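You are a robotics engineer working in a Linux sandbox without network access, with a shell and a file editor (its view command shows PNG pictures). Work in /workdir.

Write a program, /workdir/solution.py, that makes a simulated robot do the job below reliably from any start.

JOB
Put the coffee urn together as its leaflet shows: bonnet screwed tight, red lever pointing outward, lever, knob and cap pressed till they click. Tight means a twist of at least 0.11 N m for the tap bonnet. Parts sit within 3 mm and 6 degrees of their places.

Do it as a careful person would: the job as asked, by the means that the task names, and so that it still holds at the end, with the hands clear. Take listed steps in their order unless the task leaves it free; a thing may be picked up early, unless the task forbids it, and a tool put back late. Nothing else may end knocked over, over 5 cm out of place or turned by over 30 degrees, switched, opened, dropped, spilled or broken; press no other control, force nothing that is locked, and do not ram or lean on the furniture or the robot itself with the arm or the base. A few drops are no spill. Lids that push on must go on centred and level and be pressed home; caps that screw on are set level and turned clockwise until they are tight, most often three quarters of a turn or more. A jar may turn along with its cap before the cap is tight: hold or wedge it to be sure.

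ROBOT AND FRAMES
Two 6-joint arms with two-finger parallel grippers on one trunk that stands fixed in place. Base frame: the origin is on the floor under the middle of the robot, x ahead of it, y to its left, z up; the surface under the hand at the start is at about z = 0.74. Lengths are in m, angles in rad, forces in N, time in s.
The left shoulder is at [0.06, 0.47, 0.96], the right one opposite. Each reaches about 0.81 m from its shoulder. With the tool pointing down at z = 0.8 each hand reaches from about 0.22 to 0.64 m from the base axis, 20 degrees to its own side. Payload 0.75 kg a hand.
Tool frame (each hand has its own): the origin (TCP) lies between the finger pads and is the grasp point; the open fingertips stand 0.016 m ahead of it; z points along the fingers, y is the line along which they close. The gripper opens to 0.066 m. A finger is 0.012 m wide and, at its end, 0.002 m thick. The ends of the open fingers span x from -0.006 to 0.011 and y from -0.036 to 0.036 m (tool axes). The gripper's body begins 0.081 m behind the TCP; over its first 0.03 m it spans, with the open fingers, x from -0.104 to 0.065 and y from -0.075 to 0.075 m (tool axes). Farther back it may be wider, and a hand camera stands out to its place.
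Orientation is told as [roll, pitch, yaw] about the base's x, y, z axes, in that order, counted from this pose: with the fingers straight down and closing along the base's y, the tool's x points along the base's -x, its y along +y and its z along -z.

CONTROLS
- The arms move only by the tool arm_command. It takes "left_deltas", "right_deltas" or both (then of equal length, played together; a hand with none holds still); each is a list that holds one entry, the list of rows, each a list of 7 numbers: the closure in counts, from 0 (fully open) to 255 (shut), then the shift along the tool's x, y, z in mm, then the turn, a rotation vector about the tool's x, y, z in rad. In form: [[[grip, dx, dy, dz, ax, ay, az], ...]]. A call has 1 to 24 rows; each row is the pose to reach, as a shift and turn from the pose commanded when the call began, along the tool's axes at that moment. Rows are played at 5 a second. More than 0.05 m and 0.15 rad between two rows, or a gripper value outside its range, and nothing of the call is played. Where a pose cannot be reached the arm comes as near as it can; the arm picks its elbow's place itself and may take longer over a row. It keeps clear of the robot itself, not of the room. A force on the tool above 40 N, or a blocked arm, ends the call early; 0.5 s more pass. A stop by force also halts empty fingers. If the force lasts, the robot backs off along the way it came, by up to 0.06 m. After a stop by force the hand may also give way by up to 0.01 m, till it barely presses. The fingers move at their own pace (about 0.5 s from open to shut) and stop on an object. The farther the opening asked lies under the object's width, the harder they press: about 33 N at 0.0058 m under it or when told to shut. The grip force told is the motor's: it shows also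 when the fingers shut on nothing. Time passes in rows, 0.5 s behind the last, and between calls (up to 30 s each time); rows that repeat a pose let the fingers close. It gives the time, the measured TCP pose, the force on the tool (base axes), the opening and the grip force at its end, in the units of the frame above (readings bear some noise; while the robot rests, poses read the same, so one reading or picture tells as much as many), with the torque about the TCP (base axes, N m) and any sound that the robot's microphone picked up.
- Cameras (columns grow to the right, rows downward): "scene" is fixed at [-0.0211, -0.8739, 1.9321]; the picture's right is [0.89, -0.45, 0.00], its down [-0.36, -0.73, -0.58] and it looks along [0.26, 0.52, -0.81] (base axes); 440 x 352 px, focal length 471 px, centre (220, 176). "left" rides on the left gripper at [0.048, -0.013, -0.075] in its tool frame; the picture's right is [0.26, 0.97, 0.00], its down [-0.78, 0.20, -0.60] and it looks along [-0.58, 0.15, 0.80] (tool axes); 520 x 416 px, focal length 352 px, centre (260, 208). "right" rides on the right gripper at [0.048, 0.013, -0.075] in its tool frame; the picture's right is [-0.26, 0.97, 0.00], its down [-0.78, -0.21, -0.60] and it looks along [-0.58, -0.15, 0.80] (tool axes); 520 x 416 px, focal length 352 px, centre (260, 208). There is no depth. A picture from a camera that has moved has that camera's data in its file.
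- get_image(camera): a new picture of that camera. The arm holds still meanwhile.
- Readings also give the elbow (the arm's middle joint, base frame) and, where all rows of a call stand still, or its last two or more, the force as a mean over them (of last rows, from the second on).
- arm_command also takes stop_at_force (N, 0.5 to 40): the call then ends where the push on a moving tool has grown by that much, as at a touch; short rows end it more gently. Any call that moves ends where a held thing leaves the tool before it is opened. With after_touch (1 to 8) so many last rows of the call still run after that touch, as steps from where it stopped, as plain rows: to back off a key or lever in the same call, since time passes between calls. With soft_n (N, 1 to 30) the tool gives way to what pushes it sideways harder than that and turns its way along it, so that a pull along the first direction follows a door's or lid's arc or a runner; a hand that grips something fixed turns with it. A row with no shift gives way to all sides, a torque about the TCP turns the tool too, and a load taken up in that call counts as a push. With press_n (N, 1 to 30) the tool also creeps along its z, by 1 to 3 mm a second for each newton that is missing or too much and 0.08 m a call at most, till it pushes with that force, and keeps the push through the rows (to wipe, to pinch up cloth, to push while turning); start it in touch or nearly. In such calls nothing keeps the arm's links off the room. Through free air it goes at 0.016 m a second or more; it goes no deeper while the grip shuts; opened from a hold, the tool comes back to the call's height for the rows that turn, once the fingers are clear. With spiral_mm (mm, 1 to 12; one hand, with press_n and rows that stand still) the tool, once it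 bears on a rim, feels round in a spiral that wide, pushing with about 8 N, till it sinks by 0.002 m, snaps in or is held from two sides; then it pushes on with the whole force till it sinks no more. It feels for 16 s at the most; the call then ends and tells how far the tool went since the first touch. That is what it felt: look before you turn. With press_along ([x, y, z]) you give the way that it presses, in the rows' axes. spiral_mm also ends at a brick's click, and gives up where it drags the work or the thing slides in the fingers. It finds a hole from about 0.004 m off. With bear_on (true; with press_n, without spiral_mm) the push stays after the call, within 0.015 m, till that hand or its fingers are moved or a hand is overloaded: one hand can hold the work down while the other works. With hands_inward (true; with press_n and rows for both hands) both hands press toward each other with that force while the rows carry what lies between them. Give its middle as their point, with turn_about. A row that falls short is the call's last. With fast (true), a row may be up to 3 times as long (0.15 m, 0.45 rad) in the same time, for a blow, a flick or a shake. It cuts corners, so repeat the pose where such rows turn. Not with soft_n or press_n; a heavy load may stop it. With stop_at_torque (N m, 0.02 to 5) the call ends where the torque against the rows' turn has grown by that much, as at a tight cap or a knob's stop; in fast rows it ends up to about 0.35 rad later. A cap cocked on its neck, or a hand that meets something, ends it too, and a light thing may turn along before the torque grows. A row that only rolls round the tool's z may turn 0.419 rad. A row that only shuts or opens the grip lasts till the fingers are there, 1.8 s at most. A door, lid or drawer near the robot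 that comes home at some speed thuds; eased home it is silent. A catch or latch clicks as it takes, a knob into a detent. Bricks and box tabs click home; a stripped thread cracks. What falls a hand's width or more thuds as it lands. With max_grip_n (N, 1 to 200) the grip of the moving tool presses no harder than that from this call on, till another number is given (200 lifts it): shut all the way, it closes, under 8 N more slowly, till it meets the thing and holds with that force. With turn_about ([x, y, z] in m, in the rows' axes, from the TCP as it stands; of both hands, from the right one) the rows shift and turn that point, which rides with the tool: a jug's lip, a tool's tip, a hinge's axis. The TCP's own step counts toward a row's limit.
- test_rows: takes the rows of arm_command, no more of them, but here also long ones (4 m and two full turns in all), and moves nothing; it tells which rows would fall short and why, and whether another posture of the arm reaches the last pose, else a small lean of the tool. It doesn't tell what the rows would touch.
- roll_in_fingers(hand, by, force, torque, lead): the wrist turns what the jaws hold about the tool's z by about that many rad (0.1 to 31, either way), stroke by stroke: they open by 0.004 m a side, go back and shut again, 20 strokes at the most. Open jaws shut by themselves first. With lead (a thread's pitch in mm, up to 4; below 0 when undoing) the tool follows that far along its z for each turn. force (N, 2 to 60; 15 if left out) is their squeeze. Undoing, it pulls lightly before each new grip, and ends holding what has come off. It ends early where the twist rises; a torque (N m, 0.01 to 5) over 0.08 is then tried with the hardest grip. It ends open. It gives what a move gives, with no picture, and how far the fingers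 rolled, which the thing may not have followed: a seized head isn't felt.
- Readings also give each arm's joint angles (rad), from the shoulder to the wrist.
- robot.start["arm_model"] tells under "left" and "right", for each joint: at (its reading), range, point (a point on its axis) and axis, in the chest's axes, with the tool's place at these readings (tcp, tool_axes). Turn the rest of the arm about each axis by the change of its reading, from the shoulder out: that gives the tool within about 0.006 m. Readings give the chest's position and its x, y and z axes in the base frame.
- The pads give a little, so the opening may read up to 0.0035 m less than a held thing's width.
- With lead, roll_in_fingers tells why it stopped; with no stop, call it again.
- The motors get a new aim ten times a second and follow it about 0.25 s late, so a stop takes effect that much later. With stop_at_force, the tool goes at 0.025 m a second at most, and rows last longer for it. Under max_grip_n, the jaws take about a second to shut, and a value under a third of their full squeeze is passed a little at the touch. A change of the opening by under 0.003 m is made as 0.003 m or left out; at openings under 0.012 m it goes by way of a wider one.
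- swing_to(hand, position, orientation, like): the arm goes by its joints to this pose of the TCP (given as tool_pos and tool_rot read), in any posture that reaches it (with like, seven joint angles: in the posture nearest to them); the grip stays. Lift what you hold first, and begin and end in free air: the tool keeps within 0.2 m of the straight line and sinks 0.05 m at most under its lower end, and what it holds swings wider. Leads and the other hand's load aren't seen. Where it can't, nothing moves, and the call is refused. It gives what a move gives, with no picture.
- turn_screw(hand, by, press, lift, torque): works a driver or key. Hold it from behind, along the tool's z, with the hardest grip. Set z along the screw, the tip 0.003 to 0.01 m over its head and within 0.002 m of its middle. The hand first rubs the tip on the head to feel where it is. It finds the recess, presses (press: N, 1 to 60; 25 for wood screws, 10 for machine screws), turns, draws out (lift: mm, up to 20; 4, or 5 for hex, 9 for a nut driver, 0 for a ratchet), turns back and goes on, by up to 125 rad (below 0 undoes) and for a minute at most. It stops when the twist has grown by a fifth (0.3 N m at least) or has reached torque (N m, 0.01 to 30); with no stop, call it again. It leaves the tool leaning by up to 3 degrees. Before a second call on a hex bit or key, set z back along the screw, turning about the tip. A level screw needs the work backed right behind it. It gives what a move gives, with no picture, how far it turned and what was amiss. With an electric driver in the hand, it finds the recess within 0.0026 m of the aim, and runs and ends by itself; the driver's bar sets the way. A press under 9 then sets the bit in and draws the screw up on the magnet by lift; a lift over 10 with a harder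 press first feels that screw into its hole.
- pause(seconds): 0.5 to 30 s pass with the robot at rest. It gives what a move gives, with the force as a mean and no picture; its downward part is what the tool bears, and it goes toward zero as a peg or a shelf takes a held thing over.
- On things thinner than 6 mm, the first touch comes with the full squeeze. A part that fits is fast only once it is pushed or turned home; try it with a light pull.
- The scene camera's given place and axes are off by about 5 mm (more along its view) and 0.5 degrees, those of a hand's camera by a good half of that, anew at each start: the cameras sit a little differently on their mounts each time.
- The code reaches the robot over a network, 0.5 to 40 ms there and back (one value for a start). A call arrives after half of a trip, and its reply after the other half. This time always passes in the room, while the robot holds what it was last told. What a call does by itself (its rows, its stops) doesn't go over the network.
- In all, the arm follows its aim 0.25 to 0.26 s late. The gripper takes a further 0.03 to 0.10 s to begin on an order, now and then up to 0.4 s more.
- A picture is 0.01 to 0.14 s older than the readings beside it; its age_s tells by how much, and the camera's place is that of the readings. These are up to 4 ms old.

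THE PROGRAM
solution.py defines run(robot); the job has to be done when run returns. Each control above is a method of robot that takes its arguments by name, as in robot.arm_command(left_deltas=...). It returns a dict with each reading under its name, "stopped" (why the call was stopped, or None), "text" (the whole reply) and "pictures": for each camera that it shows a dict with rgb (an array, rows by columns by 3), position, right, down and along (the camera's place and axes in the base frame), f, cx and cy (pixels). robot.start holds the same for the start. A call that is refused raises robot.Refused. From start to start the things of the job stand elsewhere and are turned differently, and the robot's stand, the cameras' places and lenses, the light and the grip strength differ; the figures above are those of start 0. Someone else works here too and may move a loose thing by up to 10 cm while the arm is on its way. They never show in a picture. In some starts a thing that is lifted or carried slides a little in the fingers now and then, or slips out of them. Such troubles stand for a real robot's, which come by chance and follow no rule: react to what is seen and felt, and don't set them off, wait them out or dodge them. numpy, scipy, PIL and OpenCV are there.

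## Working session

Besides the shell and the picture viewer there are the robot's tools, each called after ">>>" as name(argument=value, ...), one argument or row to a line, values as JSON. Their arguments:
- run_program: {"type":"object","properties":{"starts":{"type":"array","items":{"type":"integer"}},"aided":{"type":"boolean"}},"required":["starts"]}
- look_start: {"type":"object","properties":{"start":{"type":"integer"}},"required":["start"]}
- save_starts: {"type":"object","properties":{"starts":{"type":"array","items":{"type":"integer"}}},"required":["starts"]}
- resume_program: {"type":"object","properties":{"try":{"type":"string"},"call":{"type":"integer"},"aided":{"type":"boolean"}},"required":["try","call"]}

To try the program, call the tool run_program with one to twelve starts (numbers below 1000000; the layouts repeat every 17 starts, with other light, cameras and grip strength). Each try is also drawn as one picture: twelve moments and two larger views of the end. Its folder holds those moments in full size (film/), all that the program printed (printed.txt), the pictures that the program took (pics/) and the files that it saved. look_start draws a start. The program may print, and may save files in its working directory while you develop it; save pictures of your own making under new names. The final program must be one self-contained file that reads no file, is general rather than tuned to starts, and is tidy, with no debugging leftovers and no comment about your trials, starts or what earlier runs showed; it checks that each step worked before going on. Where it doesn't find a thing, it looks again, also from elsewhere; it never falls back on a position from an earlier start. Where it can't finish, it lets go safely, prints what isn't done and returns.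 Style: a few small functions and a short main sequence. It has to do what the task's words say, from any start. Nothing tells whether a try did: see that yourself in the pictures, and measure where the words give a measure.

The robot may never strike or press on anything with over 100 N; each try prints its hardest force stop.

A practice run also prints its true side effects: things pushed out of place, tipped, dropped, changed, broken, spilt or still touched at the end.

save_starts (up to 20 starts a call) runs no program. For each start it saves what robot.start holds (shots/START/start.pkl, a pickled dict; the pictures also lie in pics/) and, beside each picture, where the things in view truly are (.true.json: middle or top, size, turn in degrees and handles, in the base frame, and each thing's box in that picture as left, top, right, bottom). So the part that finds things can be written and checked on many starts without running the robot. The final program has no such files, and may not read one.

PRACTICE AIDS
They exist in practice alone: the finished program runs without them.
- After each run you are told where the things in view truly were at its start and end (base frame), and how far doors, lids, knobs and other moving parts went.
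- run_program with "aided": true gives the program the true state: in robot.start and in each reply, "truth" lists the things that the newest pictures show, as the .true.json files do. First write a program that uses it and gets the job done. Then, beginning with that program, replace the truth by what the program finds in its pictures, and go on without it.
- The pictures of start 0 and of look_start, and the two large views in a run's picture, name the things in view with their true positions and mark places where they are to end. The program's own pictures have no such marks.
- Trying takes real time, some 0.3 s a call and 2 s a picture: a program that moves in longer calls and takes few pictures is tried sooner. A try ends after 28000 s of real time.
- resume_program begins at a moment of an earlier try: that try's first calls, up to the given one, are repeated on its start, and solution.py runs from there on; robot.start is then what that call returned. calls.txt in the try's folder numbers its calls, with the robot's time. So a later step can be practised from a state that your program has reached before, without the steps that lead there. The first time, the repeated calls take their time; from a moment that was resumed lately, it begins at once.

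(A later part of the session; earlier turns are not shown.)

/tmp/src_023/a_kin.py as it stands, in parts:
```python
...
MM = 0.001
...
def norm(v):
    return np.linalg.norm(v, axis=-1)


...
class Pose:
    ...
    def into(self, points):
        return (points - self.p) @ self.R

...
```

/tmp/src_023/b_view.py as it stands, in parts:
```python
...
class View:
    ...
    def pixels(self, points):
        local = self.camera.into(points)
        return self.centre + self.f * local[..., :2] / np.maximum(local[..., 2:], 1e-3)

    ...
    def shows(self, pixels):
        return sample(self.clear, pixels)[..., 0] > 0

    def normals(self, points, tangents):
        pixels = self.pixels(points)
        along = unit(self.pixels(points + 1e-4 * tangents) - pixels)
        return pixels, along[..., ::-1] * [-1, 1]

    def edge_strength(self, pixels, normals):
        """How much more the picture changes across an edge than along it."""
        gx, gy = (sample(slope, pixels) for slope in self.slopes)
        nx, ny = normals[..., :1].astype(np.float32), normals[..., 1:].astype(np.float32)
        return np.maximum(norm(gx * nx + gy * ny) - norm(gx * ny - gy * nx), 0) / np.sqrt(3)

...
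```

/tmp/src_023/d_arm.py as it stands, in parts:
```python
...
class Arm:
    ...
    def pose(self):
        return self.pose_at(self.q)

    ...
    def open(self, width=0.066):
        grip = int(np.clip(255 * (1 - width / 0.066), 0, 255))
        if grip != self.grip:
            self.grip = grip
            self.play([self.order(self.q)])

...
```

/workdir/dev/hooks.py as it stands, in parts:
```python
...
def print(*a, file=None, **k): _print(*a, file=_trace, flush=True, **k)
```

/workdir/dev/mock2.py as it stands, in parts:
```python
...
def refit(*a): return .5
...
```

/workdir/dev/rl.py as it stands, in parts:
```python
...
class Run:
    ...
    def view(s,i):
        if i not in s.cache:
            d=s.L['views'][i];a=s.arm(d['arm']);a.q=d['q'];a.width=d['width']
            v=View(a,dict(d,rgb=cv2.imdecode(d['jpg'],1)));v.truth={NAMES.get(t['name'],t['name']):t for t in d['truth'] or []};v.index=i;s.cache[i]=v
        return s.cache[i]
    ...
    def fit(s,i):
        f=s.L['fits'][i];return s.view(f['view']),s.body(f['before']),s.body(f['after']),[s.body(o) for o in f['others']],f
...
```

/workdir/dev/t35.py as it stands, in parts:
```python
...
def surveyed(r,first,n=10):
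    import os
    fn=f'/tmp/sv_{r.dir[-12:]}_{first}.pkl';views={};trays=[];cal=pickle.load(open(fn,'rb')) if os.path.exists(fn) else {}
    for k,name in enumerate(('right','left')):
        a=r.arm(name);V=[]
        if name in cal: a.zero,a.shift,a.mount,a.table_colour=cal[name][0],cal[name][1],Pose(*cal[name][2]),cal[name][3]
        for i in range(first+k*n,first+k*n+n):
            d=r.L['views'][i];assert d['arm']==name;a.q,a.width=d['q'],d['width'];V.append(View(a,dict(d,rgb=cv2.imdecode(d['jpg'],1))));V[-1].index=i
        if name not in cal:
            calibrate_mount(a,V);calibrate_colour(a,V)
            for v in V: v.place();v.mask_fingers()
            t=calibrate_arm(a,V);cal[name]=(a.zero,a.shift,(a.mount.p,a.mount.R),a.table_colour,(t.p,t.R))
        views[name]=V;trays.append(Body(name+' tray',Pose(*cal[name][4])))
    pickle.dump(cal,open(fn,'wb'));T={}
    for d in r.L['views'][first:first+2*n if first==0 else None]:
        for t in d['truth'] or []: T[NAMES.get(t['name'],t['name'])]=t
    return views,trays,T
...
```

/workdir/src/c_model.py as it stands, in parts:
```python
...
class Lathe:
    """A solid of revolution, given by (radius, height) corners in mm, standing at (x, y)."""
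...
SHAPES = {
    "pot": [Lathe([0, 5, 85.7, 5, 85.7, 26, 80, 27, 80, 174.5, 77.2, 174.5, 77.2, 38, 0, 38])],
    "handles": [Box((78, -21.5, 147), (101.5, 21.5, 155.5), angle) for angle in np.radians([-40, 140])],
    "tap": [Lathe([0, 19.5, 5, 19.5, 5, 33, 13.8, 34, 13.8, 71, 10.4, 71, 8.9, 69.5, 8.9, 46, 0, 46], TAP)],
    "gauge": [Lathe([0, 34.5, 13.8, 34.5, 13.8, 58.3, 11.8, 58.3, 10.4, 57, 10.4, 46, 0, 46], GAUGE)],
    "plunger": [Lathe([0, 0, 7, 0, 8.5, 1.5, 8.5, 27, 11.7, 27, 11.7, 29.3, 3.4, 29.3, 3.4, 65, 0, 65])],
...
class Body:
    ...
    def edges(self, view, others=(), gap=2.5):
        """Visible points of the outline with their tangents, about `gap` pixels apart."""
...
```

View /workdir/view/a.png

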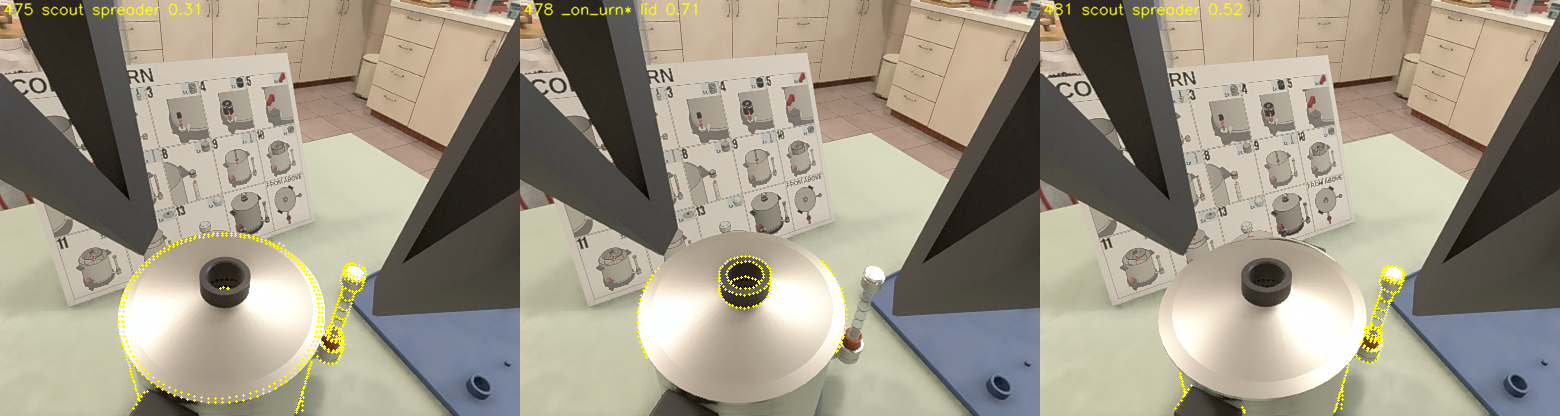

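```bash
cd /workdir/dev; sed -n '/screwed/,/== lever/p' ../runs/027_start131/trace.txt | grep -v follow | cut -c1-150; sed -n '/== knob/,/STOCK/p' ../runs/027_start125/trace.txt | cut -c1-120
```

```text
 screwed h64.7 [ 2  5  7  8 11  6  8 11  9  7  7 10 10  6  9  9  4  5  7  6  5 10 49 45] True
  fit129 v75 scout pot+handles q0.60 d [ 2.7 -1.8  0.1 -0.1 -0.0  0.5]
  expect urn v75 0.60
  fit130 v75 scout tap+plunger q0.41 d [ 0.6  0.4  2.1  0.0  0.0 -0.0]
  fit131 v75 find_on_urn* bonnet q0.52 d [-0.3  0.3 -2.6 -0.3  0.6  0.0]
  fit132 v75 find_on_urn* bonnet q0.56 d [-1.0  0.2 -5.8 -1.0  2.4 -0.0]
  fit133 v75 find_on_urn* bonnet q0.55 d [ -1.5  -0.1 -13.2  -1.0   2.6  -0.0]
  fit134 v75 find_on_urn* bonnet q0.23 d [-1.7 -0.3 -5.8 -1.1  2.6 -0.0]
  fit135 v75 find_on_urn* bonnet q0.16 d [-0.9 -0.1 -1.4  1.2 -0.4 -0.1]
  fit136 v75 find_on_urn* bonnet q0.17 d [ 0.3  0.6 -3.3 -0.7  1.7  0.0]
  fit137 v75 find_on_urn* bonnet q0.16 d [-1.5 -0.2 -8.4  0.1  2.4 -0.0]
  fit138 v75 find_on_urn* bonnet q0.49 d [ 0.0  1.2 -3.6 -6.7  2.1 -1.4]
  fit139 v75 find_on_urn* bonnet q0.33 d [-0.0  2.2 -6.5 -3.7 -1.7  1.0]
  fit140 v75 find_on_urn* bonnet q0.55 d [-1.1  0.2 -4.8 -0.3 -8.6  1.1]
  fit141 v75 find_on_urn* bonnet q0.56 d [-1.0 -0.3 -4.7  7.8 -3.4 -1.1]
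  fit142 v75 find_on_urn* bonnet q0.51 d [-0.7 -1.4 -4.1  5.8  5.9 -3.0]
  fit143 v75 find_on_urn* bonnet q0.52 d [-0.0  0.4 -3.6  0.7  8.0  1.1]
  fit144 v75 find_on_urn* bonnet q0.17 d [-0.4  1.1 -7.9 -0.2 -0.5 -0.6]
  fit145 v75 find_on_urn* bonnet q0.16 d [-1.6  1.2 -9.0 -2.5 -0.1  1.8]
  fit146 v75 find_on_urn* bonnet q0.08 d [ 0.5 -0.6  0.9 -0.4  0.9  0.5]
  fit147 v75 find_on_urn* bonnet q0.16 d [-2.2 -1.1 -8.5  2.2 -0.2 -1.2]
  fit148 v75 find_on_urn* bonnet q0.17 d [-0.6 -0.7 -7.9 -0.6 -0.5  0.2]
  fit149 v75 find_on_urn* bonnet q0.17 d [ 0.1  0.4 -7.7  0.0 -2.3 -0.0]
  fit150 v75 find_on_urn* bonnet q0.18 d [-0.6  1.2 -6.1  0.9  0.2  1.6]
  fit151 v75 find_on_urn* bonnet q0.14 d [-1.6  1.3 -6.5  0.6  0.2 -0.7]
  fit152 v75 find_on_urn* bonnet q0.08 d [-0.8  0.0 -2.1 -0.1 -2.5  0.7]
  fit153 v75 find_on_urn* bonnet q0.08 d [-0.9  0.4 -4.3 -0.4  0.2  0.1]
  fit154 v75 find_on_urn* bonnet q0.14 d [-1.9  0.5 -2.6 -1.3 -1.3  1.1]
  fit155 v75 find_on_urn* bonnet q0.19 d [-0.1  0.4 -5.9  0.4  0.4  1.2]
  expect bonnet v75 0.52
 INSPECT bonnet True 0.89 d[ 0.3 -0.4 -2.6] lean 0.7 yaw 0 fast True TRUE v75 d[-1.9 -0.7  0.2] tilt 0 yaw 2 urn [574.0 118.0] -88.0 0
 AGAIN
 grip w36.2 g18.6
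 on thread h61.4
 grip w36.5 g18.3
  MOVED plunger v76->v77 [-3.0  5.0  0.0] to [440.0 118.0 819.0] tilt 0
  MOVED spring v76->v77 [-3.0  5.0  0.0] to [440.0 118.0 824.0] tilt 0
  MOVED bonnet v76->v77 [-3.0  6.0  0.0] to [440.0 119.0 821.0] tilt 0
 grip w36.5 g18.1
 screwed h62.2 [ 2  5  7  8 11  6  8 11  9  7  7 10 10  6  9  9  4  5  7  6  5 10 49 45 18 36 48] True
  fit158 v79 scout pot+handles q0.61 d [ 2.1 -1.9  0.2 -0.0 -0.0 -0.0]
  expect urn v79 0.61
  fit159 v79 scout tap+plunger q0.42 d [ 0.4  0.3  2.8  0.0  0.0 -0.0]
  fit160 v79 find_on_urn* bonnet q0.52 d [-0.3  0.5 -2.9 -0.3  0.5  0.0]
  fit161 v79 find_on_urn* bonnet q0.58 d [-0.8  0.4 -6.3 -1.1  2.3  0.0]
  fit162 v79 find_on_urn* bonnet q0.56 d [ -1.3   0.3 -13.8  -1.0   2.5  -0.0]
  fit163 v79 find_on_urn* bonnet q0.23 d [-1.7  0.2 -5.1  0.5  2.4 -0.1]
  fit164 v79 find_on_urn* bonnet q0.16 d [-1.0  0.0 -0.9  0.3 -1.1 -0.0]
  fit165 v79 find_on_urn* bonnet q0.17 d [-0.0  0.4 -3.0 -0.4  2.8 -0.0]
  fit166 v79 find_on_urn* bonnet q0.16 d [-1.7 -0.1 -8.3  0.5  2.8 -0.1]
  fit167 v79 find_on_urn* bonnet q0.52 d [ 0.0  1.3 -3.9 -6.9  2.1 -1.7]
  fit168 v79 find_on_urn* bonnet q0.52 d [-1.1  1.1 -4.8 -7.5 -4.4  0.6]
  fit169 v79 find_on_urn* bonnet q0.56 d [-1.2  0.4 -5.2 -0.5 -8.4  1.2]
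  fit170 v79 find_on_urn* bonnet q0.55 d [-1.5 -0.8 -4.4  6.7 -3.5 -0.5]
  fit171 v79 find_on_urn* bonnet q0.54 d [-0.8 -1.2 -4.4  5.8  5.7 -3.0]
  fit172 v79 find_on_urn* bonnet q0.53 d [-0.1  0.7 -3.9  1.0  8.2  1.4]
  fit173 v79 find_on_urn* bonnet q0.16 d [-0.7  1.2 -7.7 -0.1  0.2  0.2]
  fit174 v79 find_on_urn* bonnet q0.14 d [-2.4  0.7 -7.4 -1.4 -0.4  0.6]
  fit175 v79 find_on_urn* bonnet q0.08 d [ 1.2 -1.7  0.3 -1.3 -0.1  1.7]
  fit176 v79 find_on_urn* bonnet q0.15 d [-2.5 -1.2 -7.9  1.5 -0.6 -0.2]
  fit177 v79 find_on_urn* bonnet q0.18 d [-0.7 -0.8 -7.9  0.2  0.2 -0.1]
  fit178 v79 find_on_urn* bonnet q0.17 d [-0.2  0.3 -7.6 -0.6 -0.6 -0.7]
  fit179 v79 find_on_urn* bonnet q0.19 d [-1.0  1.2 -5.6 -1.0  0.3 -0.7]
  fit180 v79 find_on_urn* bonnet q0.14 d [-1.8  1.5 -6.6  0.2  0.2  0.3]
  fit181 v79 find_on_urn* bonnet q0.08 d [-1.0  0.2 -2.8 -0.4 -1.0  1.3]
  fit182 v79 find_on_urn* bonnet q0.09 d [-1.0 -0.1 -3.8 -1.1  0.2  1.3]
  fit183 v79 find_on_urn* bonnet q0.14 d [-2.0 -0.6 -3.5 -1.5 -0.5 -0.9]
  fit184 v79 find_on_urn* bonnet q0.18 d [-0.3  0.4 -5.7  0.7  0.2  2.0]
  expect bonnet v79 0.58
 INSPECT bonnet True 1.14 d[ 0.7 -0.5 -3.3] lean 2.5 yaw -0 fast True TRUE v79 d[-1.0  1.0  0.2] tilt 0 yaw 3 urn [573.0 117.0] -90.0 0
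 AGAIN
 grip w36.2 g17.3
 on thread h60.7
 grip w36.5 g18.7
 grip w36.5 g17.9
 grip w36.5 g18.1
 grip w36.5 g17.3
 grip w36.5 g17.3
 screwed h60.5 [ 2  5  7  8 11  6  8 11  9  7  7 10 10  6  9  9  4  5  7  6  5 10 49 45 18 36 48 21 20 19 18 47 48] True
  fit190 v86 scout pot+handles q0.61 d [ 1.6 -0.5 -0.1 -0.0  0.0  0.3]
  expect urn v86 0.61
  fit191 v86 scout tap+plunger q0.43 d [ 0.2  0.3  3.0  0.0  0.0 -0.0]
  fit192 v86 find_on_urn* bonnet q0.53 d [-0.3  0.4 -2.9 -0.4  0.6  0.1]
  fit193 v86 find_on_urn* bonnet q0.58 d [-0.8  0.2 -6.3 -1.3  2.3  0.0]
  fit194 v86 find_on_urn* bonnet q0.57 d [ -1.1   0.1 -14.0  -1.2   2.5   0.0]
  fit195 v86 find_on_urn* bonnet q0.23 d [-1.7 -0.2 -6.5 -1.0  3.0 -0.0]
  fit196 v86 find_on_urn* bonnet q0.17 d [ 1.1  1.3  3.4  1.0  0.7 -0.1]
  fit197 v86 find_on_urn* bonnet q0.17 d [-0.1  0.8 -2.9 -0.6  1.6 -0.0]
  fit198 v86 find_on_urn* bonnet q0.16 d [-1.2 -0.1 -9.0 -0.1  2.4 -0.1]
  fit199 v86 find_on_urn* bonnet q0.53 d [ 0.1  1.1 -4.2 -7.4  2.3 -1.5]
  fit200 v86 find_on_urn* bonnet q0.50 d [-0.7  1.2 -5.1 -6.7 -4.6  0.1]
  fit201 v86 find_on_urn* bonnet q0.56 d [-0.8  0.4 -5.7 -0.2 -8.3  1.2]
  fit202 v86 find_on_urn* bonnet q0.55 d [-1.3 -0.8 -4.7  7.1 -3.1 -0.9]
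  fit203 v86 find_on_urn* bonnet q0.53 d [-0.6 -1.3 -4.5  5.8  6.0 -3.1]
  fit204 v86 find_on_urn* bonnet q0.53 d [ 0.1  0.6 -4.1  0.8  8.2  1.4]
  fit205 v86 find_on_urn* bonnet q0.17 d [-0.5  1.1 -8.1 -1.1  0.4 -0.1]
  fit206 v86 find_on_urn* bonnet q0.17 d [-1.5  1.4 -9.4 -1.8  0.4  1.8]
  fit207 v86 find_on_urn* bonnet q0.08 d [ 0.6 -0.0  0.4 -0.8  1.8  0.9]
  fit208 v86 find_on_urn* bonnet q0.15 d [-2.4 -1.3 -8.1  1.1 -0.3 -0.3]
  fit209 v86 find_on_urn* bonnet q0.16 d [-1.7 -0.7 -5.7  1.0 -0.8  1.5]
  fit210 v86 find_on_urn* bonnet q0.17 d [ 0.1  0.3 -8.0 -0.3 -1.0 -0.4]
  fit211 v86 find_on_urn* bonnet q0.19 d [-0.6  1.4 -6.3  0.9  0.4  2.2]
  fit212 v86 find_on_urn* bonnet q0.14 d [-1.8  1.3 -6.5  0.6  0.4  0.0]
  fit213 v86 find_on_urn* bonnet q0.08 d [-0.2 -1.4 -3.7 -0.6  0.2  1.7]
  fit214 v86 find_on_urn* bonnet q0.09 d [-1.2 -0.1 -4.4 -1.5  0.7  0.3]
  fit215 v86 find_on_urn* bonnet q0.14 d [-2.1  0.8 -1.5  0.3 -0.3  1.3]
  fit216 v86 find_on_urn* bonnet q0.20 d [-0.3  0.3 -5.6  0.7  0.4  2.2]
  expect bonnet v86 0.53
 INSPECT bonnet True 0.99 d[ 0.2 -0.4 -2.9] lean 0.7 yaw 0 fast True TRUE v86 d[-0.9 -0.7  0.2] tilt 0 yaw 2 urn [574.0 115.0] -88.0 0
== lever t406/836 12:41:19
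== knob t1142/1211 12:50:04
 route left c2.7 tilt 50 None
  fit325 v147 scout pot+handles q0.63 d [-0.0 -0.3 -0.3  0.3 -0.0 -0.0]
  expect urn v147 0.63
  fit326 v147 scout lid q0.69 d [-0.0  0.0  0.0  0.0  0.0  0.0]
  fit327 v148 locate* knob q0.33 d [ 1.7  1.9 -0.6 -0.3  0.3  0.0]
  fit328 v148 locate* knob q0.34 d [ 0.7  1.0 -0.9 -1.0  1.0 -0.0]
  fit329 v148 locate* knob q0.32 d [-0.4 -0.1 -1.3 -0.0  0.2  0.0]
  expect knob v148 0.53
  fit330 v149 locate* knob q0.32 d [-0.1 -0.0  0.2 -0.4  0.2  0.0]
  fit331 v149 locate* knob q0.33 d [-0.5 -0.5  0.1 -1.1  0.2 -0.0]
  fit332 v149 locate* knob q0.32 d [-0.2 -0.1  0.2 -0.4  0.2  0.0]
  expect knob v149 0.52
 grip w34.7 g30.8
  fit333 v150 watch* pot+handles q0.55 d [ 5.8 -4.6 -0.7 -0.7  0.0 -0.2]
  fit334 v150 watch* pot+handles q0.55 d [ 5.9 -4.8 -0.6 -0.7  0.0 -0.2]
  fit335 v151 check_hold* knob q0.22 d [-0.2 -0.2  1.6 -0.5 -0.3 -0.1]
  fit336 v151 check_hold* knob q0.29 d [-3.5  4.4  4.2 -1.1 -0.7 -0.1]
  hold err [-5.0  7.4  4.1] lean 1/1 w34.3
  fit337 v152 check_hold* knob q0.26 d [0.0 0.1 2.7 0.1 0.3 0.1]
  fit338 v152 check_hold* knob q0.34 d [-4.0  5.6  3.0 -0.7 -0.4 -0.1]
  hold err [-8.9 13.4  6.5] lean 1/2 w34.3
  fit339 v152 glance lid q0.61 d [-0.4  0.3  0.1 -0.0 -0.0 -0.0]
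 lowered l left [-0.7  0.3 33.5] F [-2.7  2.8  2.2]
  fit340 v153 check_hold* knob q0.32 d [-0.0  0.1  0.8 -0.7 -0.5 -0.1]
  fit341 v153 check_hold* knob q0.36 d [-1.9  2.9  2.2 -0.4 -0.5  0.2]
  hold err [-11.2  15.5   6.7] lean 1/2 w33.9
  fit342 v153 glance lid q0.62 d [-1.0  1.4  0.9 -0.0 -0.0 -0.0]
 lowered l left [-0.1  0.8 21.4] F [-2.3  2.5 -0.3]
 lowered l left [ 0.2  0.5 19.4] F [ 4.6 -5.8  2.4]
 lowered l left [-0.5  0.4 25.1] F [-1.6  2.1  0.5]
 lowered l left [-1.3  1.3 21.6] F [-2.4  4.0  0.4]
 lowered l left [-1.8  2.0 20.0] F [-1.6  2.0 -0.3]
 lowered l left [-0.8  2.7 21.4] F [-1.7  2.6 -0.4]
 lowered l left [ 0.1  0.7 15.5] F [ 4.3 -5.3  0.4]
knob: the knob does not go in
  fit343 v154 check_hold* knob q0.29 d [ 0.2 -0.2 -1.2  0.5 -0.5 -0.1]
  fit344 v154 check_hold* knob q0.35 d [-4.2 -3.6 -1.6  0.0  0.0 -0.1]
  hold err [ 9.1  7.1 -0.3] lean 1/2 w34.3
 lowered l left [ 1.1 -0.6  3.8] F [ 1.2 -0.9  1.4]
STOCK t1432/1476 12:56:07 missing [] []
== knob t1432/1476 12:56:07
  fit348 v176 examine* knob q0.54 d [-9.2 -5.8 -0.1  1.8 -0.1 -0.1]
  fit349 v176 examine* knob q0.54 d [-9.3 -5.9  0.0  1.5  0.6 -0.0]
  fit350 v176 examine* knob q0.27 d [-8.0 -5.8 -2.1  0.2  3.6 -4.2]
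  fit351 v176 examine* knob q0.24 d [-8.1 -5.0 -2.0 -0.9  4.1 -3.8]
  fit352 v176 examine* knob q0.21 d [-8.1 -5.7 -1.6 -2.0  3.5 -0.7]
  fit353 v176 examine* knob q0.17 d [-9.0 -6.7 -1.2 -1.6  1.6 -0.2]
  fit354 v176 examine* knob q0.17 d [-9.6 -6.8 -0.2 -0.2  0.1  0.3]
  fit355 v176 examine* knob q0.18 d [-9.8 -7.2  0.0  0.2 -0.0 -0.0]
  fit356 v176 examine* knob q0.16 d [-5.7 -5.3 -0.9 -2.9 -0.0  0.4]
  fit357 v176 examine* knob q0.24 d [-7.2 -6.9 -3.5  3.9  1.1  1.8]
  fit358 v176 examine* knob q0.27 d [-7.2 -7.6 -4.9  3.0  1.8  2.1]
  fit359 v176 examine* knob q0.29 d [-7.3 -7.2 -4.6  2.7  2.8  2.1]
  fit360 v176 examine* knob q0.28 d [-7.7 -7.8 -4.7  1.8  2.9 -2.2]
  fit361 v176 examine* knob q0.24 d [-7.2 -6.8 -3.8  0.2  0.6  0.9]
  fit362 v176 examine* knob q0.25 d [-7.8 -6.7 -3.2 -0.0  2.7  0.9]
  fit363 v176 examine* knob q0.19 d [-6.5 -5.9 -1.3  0.4 -1.4 -0.6]
  fit364 v176 examine* knob q0.21 d [-8.3 -5.4 -2.1 -0.4  0.7  2.0]
  fit365 v176 examine* knob q0.16 d [-7.1 -4.2 -0.1 -1.0  1.0 -1.7]
  fit366 v176 examine* knob q0.17 d [-7.5 -3.7 -0.1 -2.2  1.4 -2.9]
  fit367 v176 examine* knob q0.17 d [-9.5 -4.8 -1.1 -0.5  0.1  0.7]
  fit368 v176 examine* knob q0.18 d [-9.8 -3.8  0.2 -2.4 -0.0 -0.0]
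  fit369 v176 examine* knob q0.22 d [-6.6 -6.5 -3.1  1.4  0.4 -1.0]
  fit370 v176 examine* knob q0.28 d [-7.8 -7.6 -2.6  4.7  2.6 -1.1]
  fit371 v176 examine* knob q0.29 d [-7.8 -7.9 -3.2  3.7  3.7 -0.1]
  fit372 v176 examine* knob q0.30 d [-7.3 -7.5 -3.4  2.6  4.8  1.4]
  fit373 v176 examine* knob q0.31 d [-6.9 -7.1 -3.8  1.2  4.4 -0.7]
  fit374 v176 examine* knob q0.38 d [-9.5 -6.2  3.9 -2.7 -3.9 -0.0]
  expect knob v176 0.87
 EXAM knob v176 q0.87 lean 2/0 at [372.0 174.0 759.0] err [1.0 2.0 1.0] tv176
 route left c1.5 tilt 50 None
  fit375 v177 watch* pot+handles q0.55 d [ 5.9 -2.8  0.1 -0.4  0.1 -0.9]
  fit376 v177 watch* pot+handles q0.54 d [ 6.1 -2.8  0.0 -0.4  0.0 -1.0]
  fit377 v179 scout pot+handles q0.55 d [-0.4  1.4 -1.7  0.1 -0.0 -0.6]
  expect urn v179 0.55
  fit378 v179 scout lid q0.58 d [ 0.0 -0.0  0.0 -0.0  0.0  0.0]
  jump l True [51.4 35.7 52.1  2.7 43.7 -6.5] [ 42.7   1.3 146.5  15.6 -17.2 -14.4] None
  jump l True [ 42.8   2.5 146.2  15.5 -16.7 -14.5] [ 42.7  17.0 147.2   8.0 -32.1  -6.2] None
  fit379 v180 locate* knob q0.31 d [-1.7  0.5 -1.4 -0.2 -0.3 -0.0]
  fit380 v180 locate* knob q0.33 d [-0.0 -1.2 -1.7 -2.0 -2.2 -0.0]
  fit381 v180 locate* knob q0.31 d [-1.5  0.3 -1.5 -0.1 -0.3 -0.0]
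  expect knob v180 0.49
  fit382 v181 locate* knob q0.27 d [ 0.3 -0.2  0.2 -0.2 -0.3 -0.0]
  fit383 v181 locate* knob q0.27 d [ 0.6 -0.5  0.3 -0.8 -1.1 -0.0]
  fit384 v181 locate* knob q0.27 d [ 0.3 -0.2  0.2 -0.2 -0.3 -0.0]
  expect knob v181 0.42
 grip w34.3 g31.2
  jump l True [ 48.1  21.0 137.5  18.6 -27.2 -12.8] [ 48.1  -4.1 132.3  99.0  -8.0 -95.4] None
  jump l False [ 47.9  -2.9 133.4  97.5  -8.2 -93.9] [ 48.5  51.6  27.6   5.6  51.2 -10.7] None
  fit385 v182 watch* pot+handles q0.55 d [ 6.5 -4.0  1.5 -0.5  0.0 -0.3]
  fit386 v182 watch* pot+handles q0.54 d [ 6.6 -4.0  1.5 -0.5  0.0 -0.4]
  fit387 v183 check_hold* knob q0.33 d [-0.1 -0.0  1.8 -0.6 -0.4  0.0]
  fit388 v183 check_hold* knob q0.34 d [-0.7  0.7  2.0 -0.3 -0.2 -0.0]
  hold err [-1.3  2.1  0.4] lean 1/1 w34.3
  fit389 v184 check_hold* knob q0.31 d [-0.4  0.1  0.3 -0.7 -0.5  0.0]
  fit390 v184 check_hold* knob q0.32 d [-2.5  2.5  2.0 -0.7 -0.5 -0.0]
  hold err [-1.8  2.5  0.0] lean 1/1 w34.3
  fit391 v184 glance lid q0.59 d [-0.3  0.3  0.7  0.0 -0.0 -0.0]
 lowered l left [-0.2  0.1 16.5] F [ 2.7 -2.8  0.4]
  fit392 v185 check_hold* knob q0.25 d [-0.0  0.1 -0.2 -0.1 -0.1 -0.0]
  fit393 v185 check_hold* knob q0.31 d [ 3.0 -3.5 -2.2 -0.6 -0.4 -0.1]
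  hold err [ 0.6 -1.1 -1.9] lean 1/1 w34.3
  fit394 v185 glance lid q0.58 d [-0.8 -0.3 -0.0  0.0 -0.0 -0.0]
 lowered l left [-0.2  0.8  7.4] F [-5.0  4.7 -2.5]
 engaged h198.4 lat [-0.2  0.8]
  push l 2 left [-0.0  0.9  6.3] F [ 3.6 -4.0  3.3] w34.3
  push l 3 left [0.0 1.1 6.0] F [ 1.3 -1.9  7.3] w34.3
  push l 6 left [-0.2  1.6  5.8] F [ 2.8 -2.7  9.0] w34.3
  push l 9 left [-0.3  2.2  5.8] F [ 1.0 -1.6 11.4] w34.3
  push l 12 left [-0.8  3.0  6.2] F [ 10.2 -10.3  14.4] w34.3
  TEXT 1569.4 None ['heard: snap']
  push l 15 left [-2.1  3.9  5.5] F [ 5.5 -5.5 15.5] w34.3
  fit395 v187 scout pot+handles q0.53 d [-1.8  3.7  1.0  0.3 -0.0  0.6]
  expect urn v187 0.53
  fit396 v187 scout lid q0.54 d [-0.2  0.2  0.2  0.0  0.0  0.0]
  fit397 v187 find_on_urn* knob q0.32 d [-0.3  0.3 -1.0 -0.6 -0.4 -0.1]
  fit398 v187 find_on_urn* knob q0.33 d [-0.6  0.5 -3.9 -1.3 -0.5  0.0]
  fit399 v187 find_on_urn* knob q0.16 d [-0.4  0.1 -3.1 -2.2 -1.4 -0.0]
  fit400 v187 find_on_urn* knob q0.24 d [ 0.0  1.8 -2.3 -1.3 -0.4 -1.8]
  fit401 v187 find_on_urn* knob q0.19 d [ 1.3  2.4 -7.2 -0.1  1.4  1.6]
  fit402 v187 find_on_urn* knob q0.22 d [-1.4  2.0 -8.1  0.1 -1.5 -1.7]
  fit403 v187 find_on_urn* knob q0.21 d [-1.4 -0.5 -5.8  0.7 -3.8 -0.6]
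  fit404 v187 find_on_urn* knob q0.27 d [-2.2  0.2 -2.6 -1.3 -1.2  2.0]
  fit405 v187 find_on_urn* knob q0.29 d [ 0.3 -0.3 -2.8 -0.5 -1.5  1.2]
  fit406 v187 find_on_urn* knob q0.24 d [-0.1  2.0 -4.8 -0.9 -0.2 -1.1]
  fit407 v187 find_on_urn* knob q0.15 d [ 1.2  1.6 -3.9  0.6  0.9  1.4]
  fit408 v187 find_on_urn* knob q0.17 d [-1.2  0.6 -0.8  1.2  1.5  0.7]
  fit409 v187 find_on_urn* knob q0.14 d [-2.8 -0.9 -2.8  0.6  0.2 -0.8]
  fit410 v187 find_on_urn* knob q0.26 d [-2.3  0.3 -5.1 -1.2 -1.0  1.8]
  fit411 v187 find_on_urn* knob q0.29 d [ 0.4 -0.3 -5.3 -0.4 -1.6  1.3]
  fit412 v187 find_on_urn* knob q0.13 d [ 0.0  1.0  1.2 -1.3  0.8 -3.7]
  fit413 v187 find_on_urn* knob q0.15 d [ 0.6  1.5 -2.4  2.5  0.5  4.0]
  fit414 v187 find_on_urn* knob q0.20 d [ 0.1  1.1 -4.9  0.0 -0.3 -0.8]
  fit415 v187 find_on_urn* knob q0.21 d [ 0.6  2.0 -2.6  1.9  0.0 -5.7]
  fit416 v187 find_on_urn* knob q0.13 d [-1.9 -1.8 -2.4  2.6 -1.9  2.0]
  fit417 v187 find_on_urn* knob q0.23 d [-1.6  0.5 -3.3 -1.4  0.1 -2.7]
  expect knob v187 0.51
 INSPECT knob True 0.38 d[ 0.4 -0.2 -1.0] lean 0.7 yaw -0 fast True TRUE v187 d[ 2.0 -1.3  0.3] tilt 0 yaw 128 urn [529.
The urn is assembled.
END t1583/1591 12:58:40
```

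```bash
cd /workdir/dev; python3 rl.py 027_start125 b335 335 336 338 387 390 397 374; cp ../view/a.png ../view/b.png; python3 rl.py 027_start131 b130 130 131
```

```text
(no output)
```

View /workdir/view/b.png

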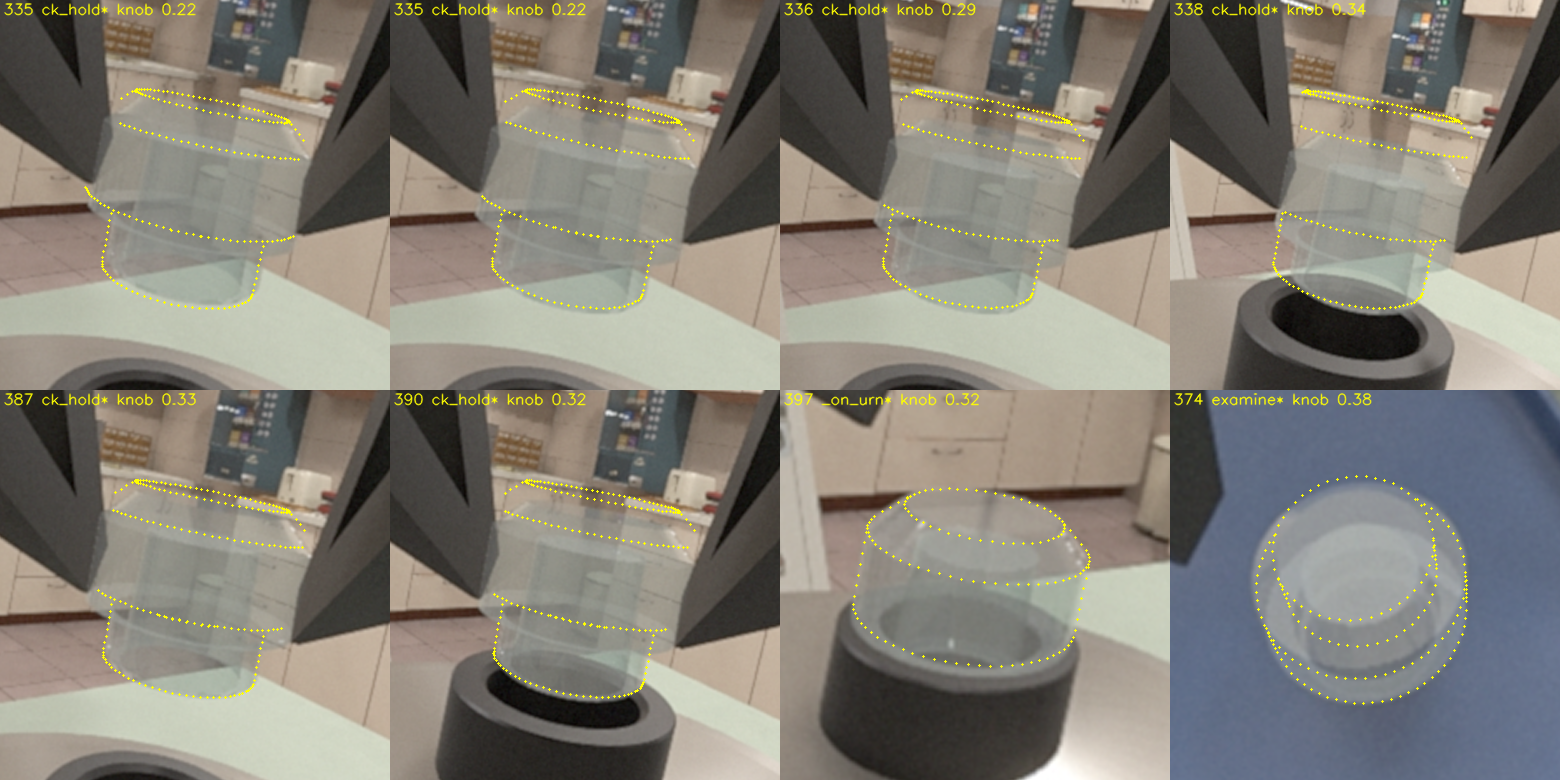

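View /workdir/view/a.png

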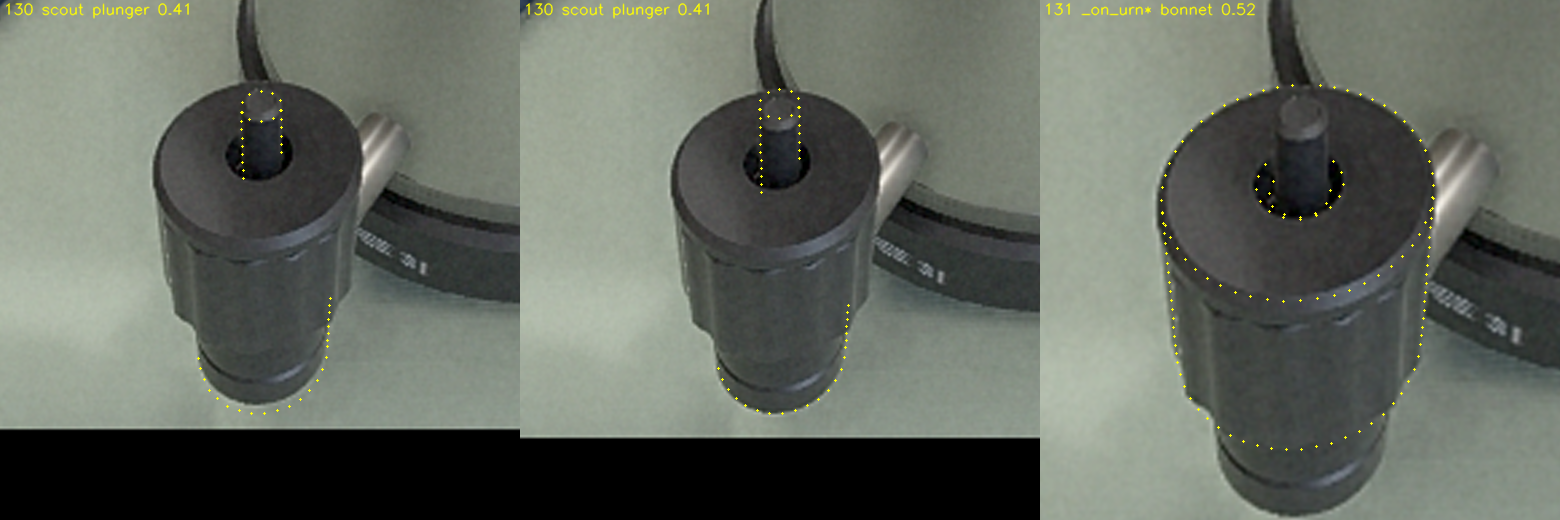

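```bash
cd /workdir/dev; cat > t38.py <<'E'
# edge evidence around each corner of a lathe, over logged fits: t38.py piece tag[,tag] runs...
from rl import *
name,tags=sys.argv[1],sys.argv[2].split(',')
S=SHAPES[name][0];G=np.arange(-3,3.01,.25)*MM
acc=np.zeros((len(S.corners),len(G),len(G)));cnt=np.zeros(len(S.corners));sil=np.zeros((len(S.corners),len(G)));sc=np.zeros(len(S.corners))
for d in sorted(sum((glob.glob(f'/workdir/runs/{r}_*/log.pkl') for r in sys.argv[3:]),[])):
    r=Run(d.split('/')[-2]);seen=set()
    for i,f in enumerate(r.L['fits']):
        if f['tag'].rstrip('*') in tags and name in f['after']['pieces'] and f['view']>40 and (f['view'],f['tag']) not in seen and f['quality']>.2:
            seen.add((f['view'],f['tag']));v,b0,b,o,_=r.fit(i)
            if 'check_hold' in tags: b=b0
            fr=b.pose@b.pieces[name]@S.origin
            P,T=b.edges(v,o);L=fr.into(P);rad=norm(L[:,:2]);u=np.c_[L[:,:2]/(rad[:,None]+1e-9),0*rad]@fr.R.T
            px,n=v.normals(P,T);ok=v.shows(px);flat=np.abs(T@fr.axis)<1e-3
            for k,(r0,z0) in enumerate(S.corners):
                m=ok&flat&(np.abs(rad-r0)<1e-4)&(np.abs(L[:,2]-z0)<1e-4)
                if m.any():
                    Q=P[m]+G[:,None,None,None]*u[m]+G[None,:,None,None]*fr.axis;s=v.edge_strength(v.pixels(Q),n[m]);acc[k]+=(s/(s+4)).sum(-1);cnt[k]+=m.sum()
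                if k+1<len(S.corners):
                    r1,z1=S.corners[k+1];m=ok&~flat&(L[:,2]>z0)&(L[:,2]<z1)&(np.abs(rad-(r0+r1)/2)<abs(r1-r0)/2+2e-4)
                    if m.any(): s=v.edge_strength(v.pixels(P[m]+G[:,None,None]*u[m]),n[m]);sil[k]+=(s/(s+4)).sum(-1);sc[k]+=m.sum()
    r.cache={}
ims=[];lab=[]
for k,c in enumerate(S.corners):
    if cnt[k]>50:
        a=acc[k]/cnt[k];i,j=np.unravel_index(a.argmax(),a.shape);print(c*1000,f'n{cnt[k]:.0f} at0 {a[12,12]:.2f} best {a.max():.2f} dr {G[i]*1e3:.2f} dz {G[j]*1e3:.2f} floor {np.median(a):.2f}')
    if sc[k]>50: a=sil[k]/sc[k];print('    side',f'n{sc[k]:.0f} at0 {a[12]:.2f} best {a.max():.2f} dr {G[a.argmax()]*1e3:.2f} floor {np.median(a):.2f}')
E
(python3 t38.py knob check_hold 023 027; python3 t38.py knob locate 023 027) > /tmp/a.txt & python3 t38.py tap scout 027; wait; cat /tmp/a.txt
```

```text
[13.8 34.0] n281 at0 0.40 best 0.73 dr -0.25 dz 3.00 floor 0.27
    side n172 at0 0.59 best 0.63 dr -0.50 floor 0.37
[13.8 71.0] n150 at0 0.56 best 0.77 dr -1.75 dz 2.75 floor 0.46
[13.0  0.0] n2020 at0 0.34 best 0.42 dr 0.25 dz 1.25 floor 0.18
    side n549 at0 0.25 best 0.25 dr 0.25 floor 0.09
[18.0 12.5] n2036 at0 0.14 best 0.26 dr 0.00 dz -1.75 floor 0.12
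    side n104 at0 0.48 best 0.48 dr 0.00 floor 0.10
[18.0 25.0] n1651 at0 0.20 best 0.21 dr 0.00 dz -0.25 floor 0.09
    side n541 at0 0.32 best 0.32 dr 0.00 floor 0.13
[13.0 29.4] n4632 at0 0.22 best 0.23 dr 0.00 dz 0.25 floor 0.15
[13.0  0.0] n1143 at0 0.18 best 0.40 dr 0.50 dz 2.25 floor 0.16
    side n168 at0 0.18 best 0.22 dr 0.25 floor 0.08
[18.0 12.5] n1786 at0 0.31 best 0.53 dr 0.00 dz -1.50 floor 0.19
    side n980 at0 0.50 best 0.50 dr -0.25 floor 0.13
[18.0 25.0] n3403 at0 0.45 best 0.45 dr 0.00 dz -0.25 floor 0.16
    side n424 at0 0.51 best 0.51 dr 0.00 floor 0.16
[13.0 29.4] n3388 at0 0.31 best 0.34 dr 0.00 dz 0.50 floor 0.13
```

```bash
cd /workdir/dev; python3 - <<'E'
s=open('t38.py').read()
s=s.replace("            if 'check_hold' in tags: b=b0\n","            b=b0\n            if 'check_hold' not in tags: refit(b,[r.view(k) for k in f['views']],o)\n")
s=s.replace("S=SHAPES[name][0];","import os\nfor e in os.environ.get('SH','').split(';'):\n    if e: k,c=e.split('=');SHAPES[k]=[Lathe(eval(c),SHAPES[k][0].origin.p[:2]*1000)]\nprint('##',name,tags)\nS=SHAPES[name][0];")
open('t38.py','w').write(s)
E
export SH='knob=[0,0,11.5,0,13.3,2,13.3,11,18,11,18,24.8,13,29.7,0,29.7]'
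(python3 t38.py knob check_hold 023 027; python3 t38.py knob locate 023 027; for p in seal tube pump; do python3 t38.py $p locate 023 027; done; python3 t38.py gauge scout 022 023 ) > /tmp/a.txt & (python3 t38.py tap scout 022 023; for p in plunger bonnet cap lid; do python3 t38.py $p locate 023 027; done; python3 t38.py pot scout 027) ; wait; cat /tmp/a.txt
```

```text
## tap ['scout']
[13.8 34.0] n259 at0 0.61 best 0.71 dr -0.25 dz 1.25 floor 0.26
    side n191 at0 0.55 best 0.58 dr -0.50 floor 0.47
[13.8 71.0] n173 at0 0.64 best 0.82 dr -1.75 dz 3.00 floor 0.48
## plunger ['locate']
## bonnet ['locate']
[18.3  0.0] n1238 at0 0.58 best 0.59 dr 0.00 dz 0.25 floor 0.25
    side n1754 at0 0.64 best 0.66 dr 0.25 floor 0.26
[18.3 33.6] n2833 at0 0.55 best 0.56 dr -0.25 dz 0.00 floor 0.20
[ 5.9 33.6] n974 at0 0.53 best 0.66 dr -1.75 dz -1.25 floor 0.19
[ 4.2 31.8] n489 at0 0.62 best 0.67 dr 0.25 dz 0.25 floor 0.23
## cap ['locate']
[10.0  0.0] n1282 at0 0.37 best 0.37 dr 0.00 dz 0.25 floor 0.20
    side n1143 at0 0.41 best 0.41 dr 0.00 floor 0.25
[10.0 13.0] n1320 at0 0.53 best 0.62 dr 0.00 dz 2.50 floor 0.40
    side n194 at0 0.60 best 0.60 dr 0.00 floor 0.30
[10.0 15.5] n2716 at0 0.64 best 0.69 dr -1.50 dz 1.75 floor 0.30
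[ 8.5 17.0] n2448 at0 0.67 best 0.68 dr 0.00 dz 0.25 floor 0.27
## lid ['locate']
[83.4  9.0] n609 at0 0.87 best 0.88 dr 0.00 dz 0.75 floor 0.67
[83.4 10.5] n3036 at0 0.77 best 0.77 dr 0.00 dz 0.00 floor 0.39
[20.0 23.4] n1750 at0 0.83 best 0.84 dr -0.25 dz -0.25 floor 0.24
    side n1056 at0 0.82 best 0.82 dr 0.00 floor 0.21
[20.0 38.4] n4437 at0 0.65 best 0.69 dr -0.25 dz 0.50 floor 0.29
[14.1 38.4] n3355 at0 0.68 best 0.78 dr -0.25 dz -0.50 floor 0.33
[14.1 20.5] n582 at0 0.40 best 0.44 dr -0.50 dz 0.75 floor 0.15
## pot ['scout']
[85.7  5.0] n2388 at0 0.53 best 0.54 dr -0.50 dz -1.50 floor 0.32
    side n1350 at0 0.64 best 0.66 dr -0.25 floor 0.40
[85.7 26.0] n4023 at0 0.54 best 0.55 dr 0.25 dz 0.50 floor 0.31
[80.0 27.0] n3156 at0 0.39 best 0.58 dr -0.75 dz 2.00 floor 0.41
    side n5197 at0 0.57 best 0.57 dr 0.00 floor 0.26
[ 80.0 174.5] n10303 at0 0.65 best 0.81 dr -2.75 dz 0.00 floor 0.47
[ 77.2 174.5] n10133 at0 0.82 best 0.82 dr 0.00 dz 0.00 floor 0.51
[77.2 38.0] n244 at0 0.25 best 0.38 dr -1.75 dz -1.00 floor 0.28
## knob ['check_hold']
[11.5  0.0] n944 at0 0.45 best 0.47 dr -3.00 dz -2.75 floor 0.25
[13.3  2.0] n1970 at0 0.35 best 0.43 dr -0.25 dz -1.00 floor 0.19
    side n238 at0 0.28 best 0.28 dr 0.00 floor 0.09
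[18.0 11.0] n2176 at0 0.24 best 0.26 dr 0.00 dz -0.25 floor 0.14
    side n188 at0 0.38 best 0.38 dr 0.00 floor 0.12
[18.0 24.8] n1615 at0 0.20 best 0.20 dr 0.00 dz 0.00 floor 0.09
    side n540 at0 0.33 best 0.33 dr -0.25 floor 0.12
[13.0 29.7] n4630 at0 0.23 best 0.23 dr 0.00 dz 0.00 floor 0.15
## knob ['locate']
[11.5  0.0] n324 at0 0.21 best 0.39 dr 2.50 dz 2.75 floor 0.08
[13.3  2.0] n1009 at0 0.45 best 0.47 dr 0.25 dz 0.50 floor 0.18
    side n69 at0 0.34 best 0.34 dr 0.00 floor 0.06
[18.0 11.0] n1769 at0 0.57 best 0.57 dr 0.00 dz 0.00 floor 0.19
    side n1070 at0 0.52 best 0.52 dr 0.00 floor 0.12
[18.0 24.8] n3276 at0 0.47 best 0.47 dr 0.00 dz 0.00 floor 0.16
    side n456 at0 0.57 best 0.57 dr 0.00 floor 0.14
[13.0 29.7] n3379 at0 0.35 best 0.36 dr 0.00 dz 0.25 floor 0.13
## seal ['locate']
[6.3 1.3] n90 at0 0.58 best 0.64 dr 0.75 dz -1.25 floor 0.38
[8.7 0.0] n162 at0 0.74 best 0.76 dr 0.75 dz 0.25 floor 0.36
[10.0  1.3] n1405 at0 0.64 best 0.71 dr -0.25 dz -1.00 floor 0.28
    side n2237 at0 0.75 best 0.76 dr -0.25 floor 0.18
[10.0 25.2] n2301 at0 0.62 best 0.64 dr -2.25 dz 1.50 floor 0.33
[ 8.7 26.5] n2540 at0 0.55 best 0.74 dr -2.50 dz -1.25 floor 0.39
[ 7.6 26.5] n2213 at0 0.65 best 0.75 dr -1.25 dz -1.25 floor 0.39
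[ 6.3 25.2] n1516 at0 0.76 best 0.76 dr 0.00 dz 0.00 floor 0.37
[6.3 1.3] n90 at0 0.58 best 0.64 dr 0.75 dz -1.25 floor 0.38
## tube ['locate']
    side n350 at0 0.41 best 0.59 dr 1.25 floor 0.28
[ 6.0 31.0] n468 at0 0.37 best 0.51 dr 1.75 dz -3.00 floor 0.26
    side n789 at0 0.26 best 0.30 dr -0.25 floor 0.15
[ 6.0 46.0] n497 at0 0.39 best 0.40 dr 0.00 dz -0.25 floor 0.11
    side n791 at0 0.32 best 0.32 dr -0.25 floor 0.10
[ 6.0 61.0] n490 at0 0.49 best 0.49 dr 0.00 dz 0.00 floor 0.14
    side n788 at0 0.37 best 0.37 dr 0.00 floor 0.11
[ 6.0 76.0] n490 at0 0.54 best 0.54 dr 0.00 dz 0.00 floor 0.14
    side n788 at0 0.47 best 0.47 dr 0.00 floor 0.12
[ 6.0 91.0] n490 at0 0.56 best 0.57 dr 0.00 dz 0.25 floor 0.18
    side n1465 at0 0.54 best 0.54 dr 0.00 floor 0.14
[  6.0 122.0] n739 at0 0.38 best 0.38 dr 0.00 dz 0.00 floor 0.12
## pump ['locate']
[24.8  3.6] n521 at0 0.77 best 0.79 dr -0.25 dz 1.25 floor 0.57
[ 6.0 16.6] n76 at0 0.69 best 0.71 dr -0.25 dz 0.50 floor 0.43
    side n283 at0 0.66 best 0.69 dr -0.25 floor 0.41
[11.0 66.0] n176 at0 0.54 best 0.72 dr 0.00 dz 2.75 floor 0.36
[11.0 68.5] n430 at0 0.60 best 0.60 dr 0.00 dz -0.25 floor 0.27
[ 6.0 68.5] n127 at0 0.56 best 0.56 dr 0.00 dz 0.50 floor 0.29
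    side n3093 at0 0.68 best 0.68 dr 0.00 floor 0.27
[  6.0 144.0] n673 at0 0.51 best 0.51 dr 0.00 dz 0.00 floor 0.15
[  4.5 145.7] n715 at0 0.49 best 0.49 dr 0.00 dz 0.25 floor 0.17
## gauge ['scout']
[13.8 34.5] n1606 at0 0.55 best 0.61 dr 0.00 dz 1.00 floor 0.33
    side n2778 at0 0.45 best 0.45 dr 0.00 floor 0.31
[13.8 58.3] n4856 at0 0.52 best 0.61 dr -2.25 dz 0.50 floor 0.42
[11.8 58.3] n3903 at0 0.60 best 0.64 dr -0.25 dz 0.50 floor 0.48
[10.4 57.0] n3021 at0 0.61 best 0.66 dr 0.50 dz 0.50 floor 0.42
[10.4 46.0] n736 at0 0.36 best 0.39 dr -3.00 dz -0.75 floor 0.28
```

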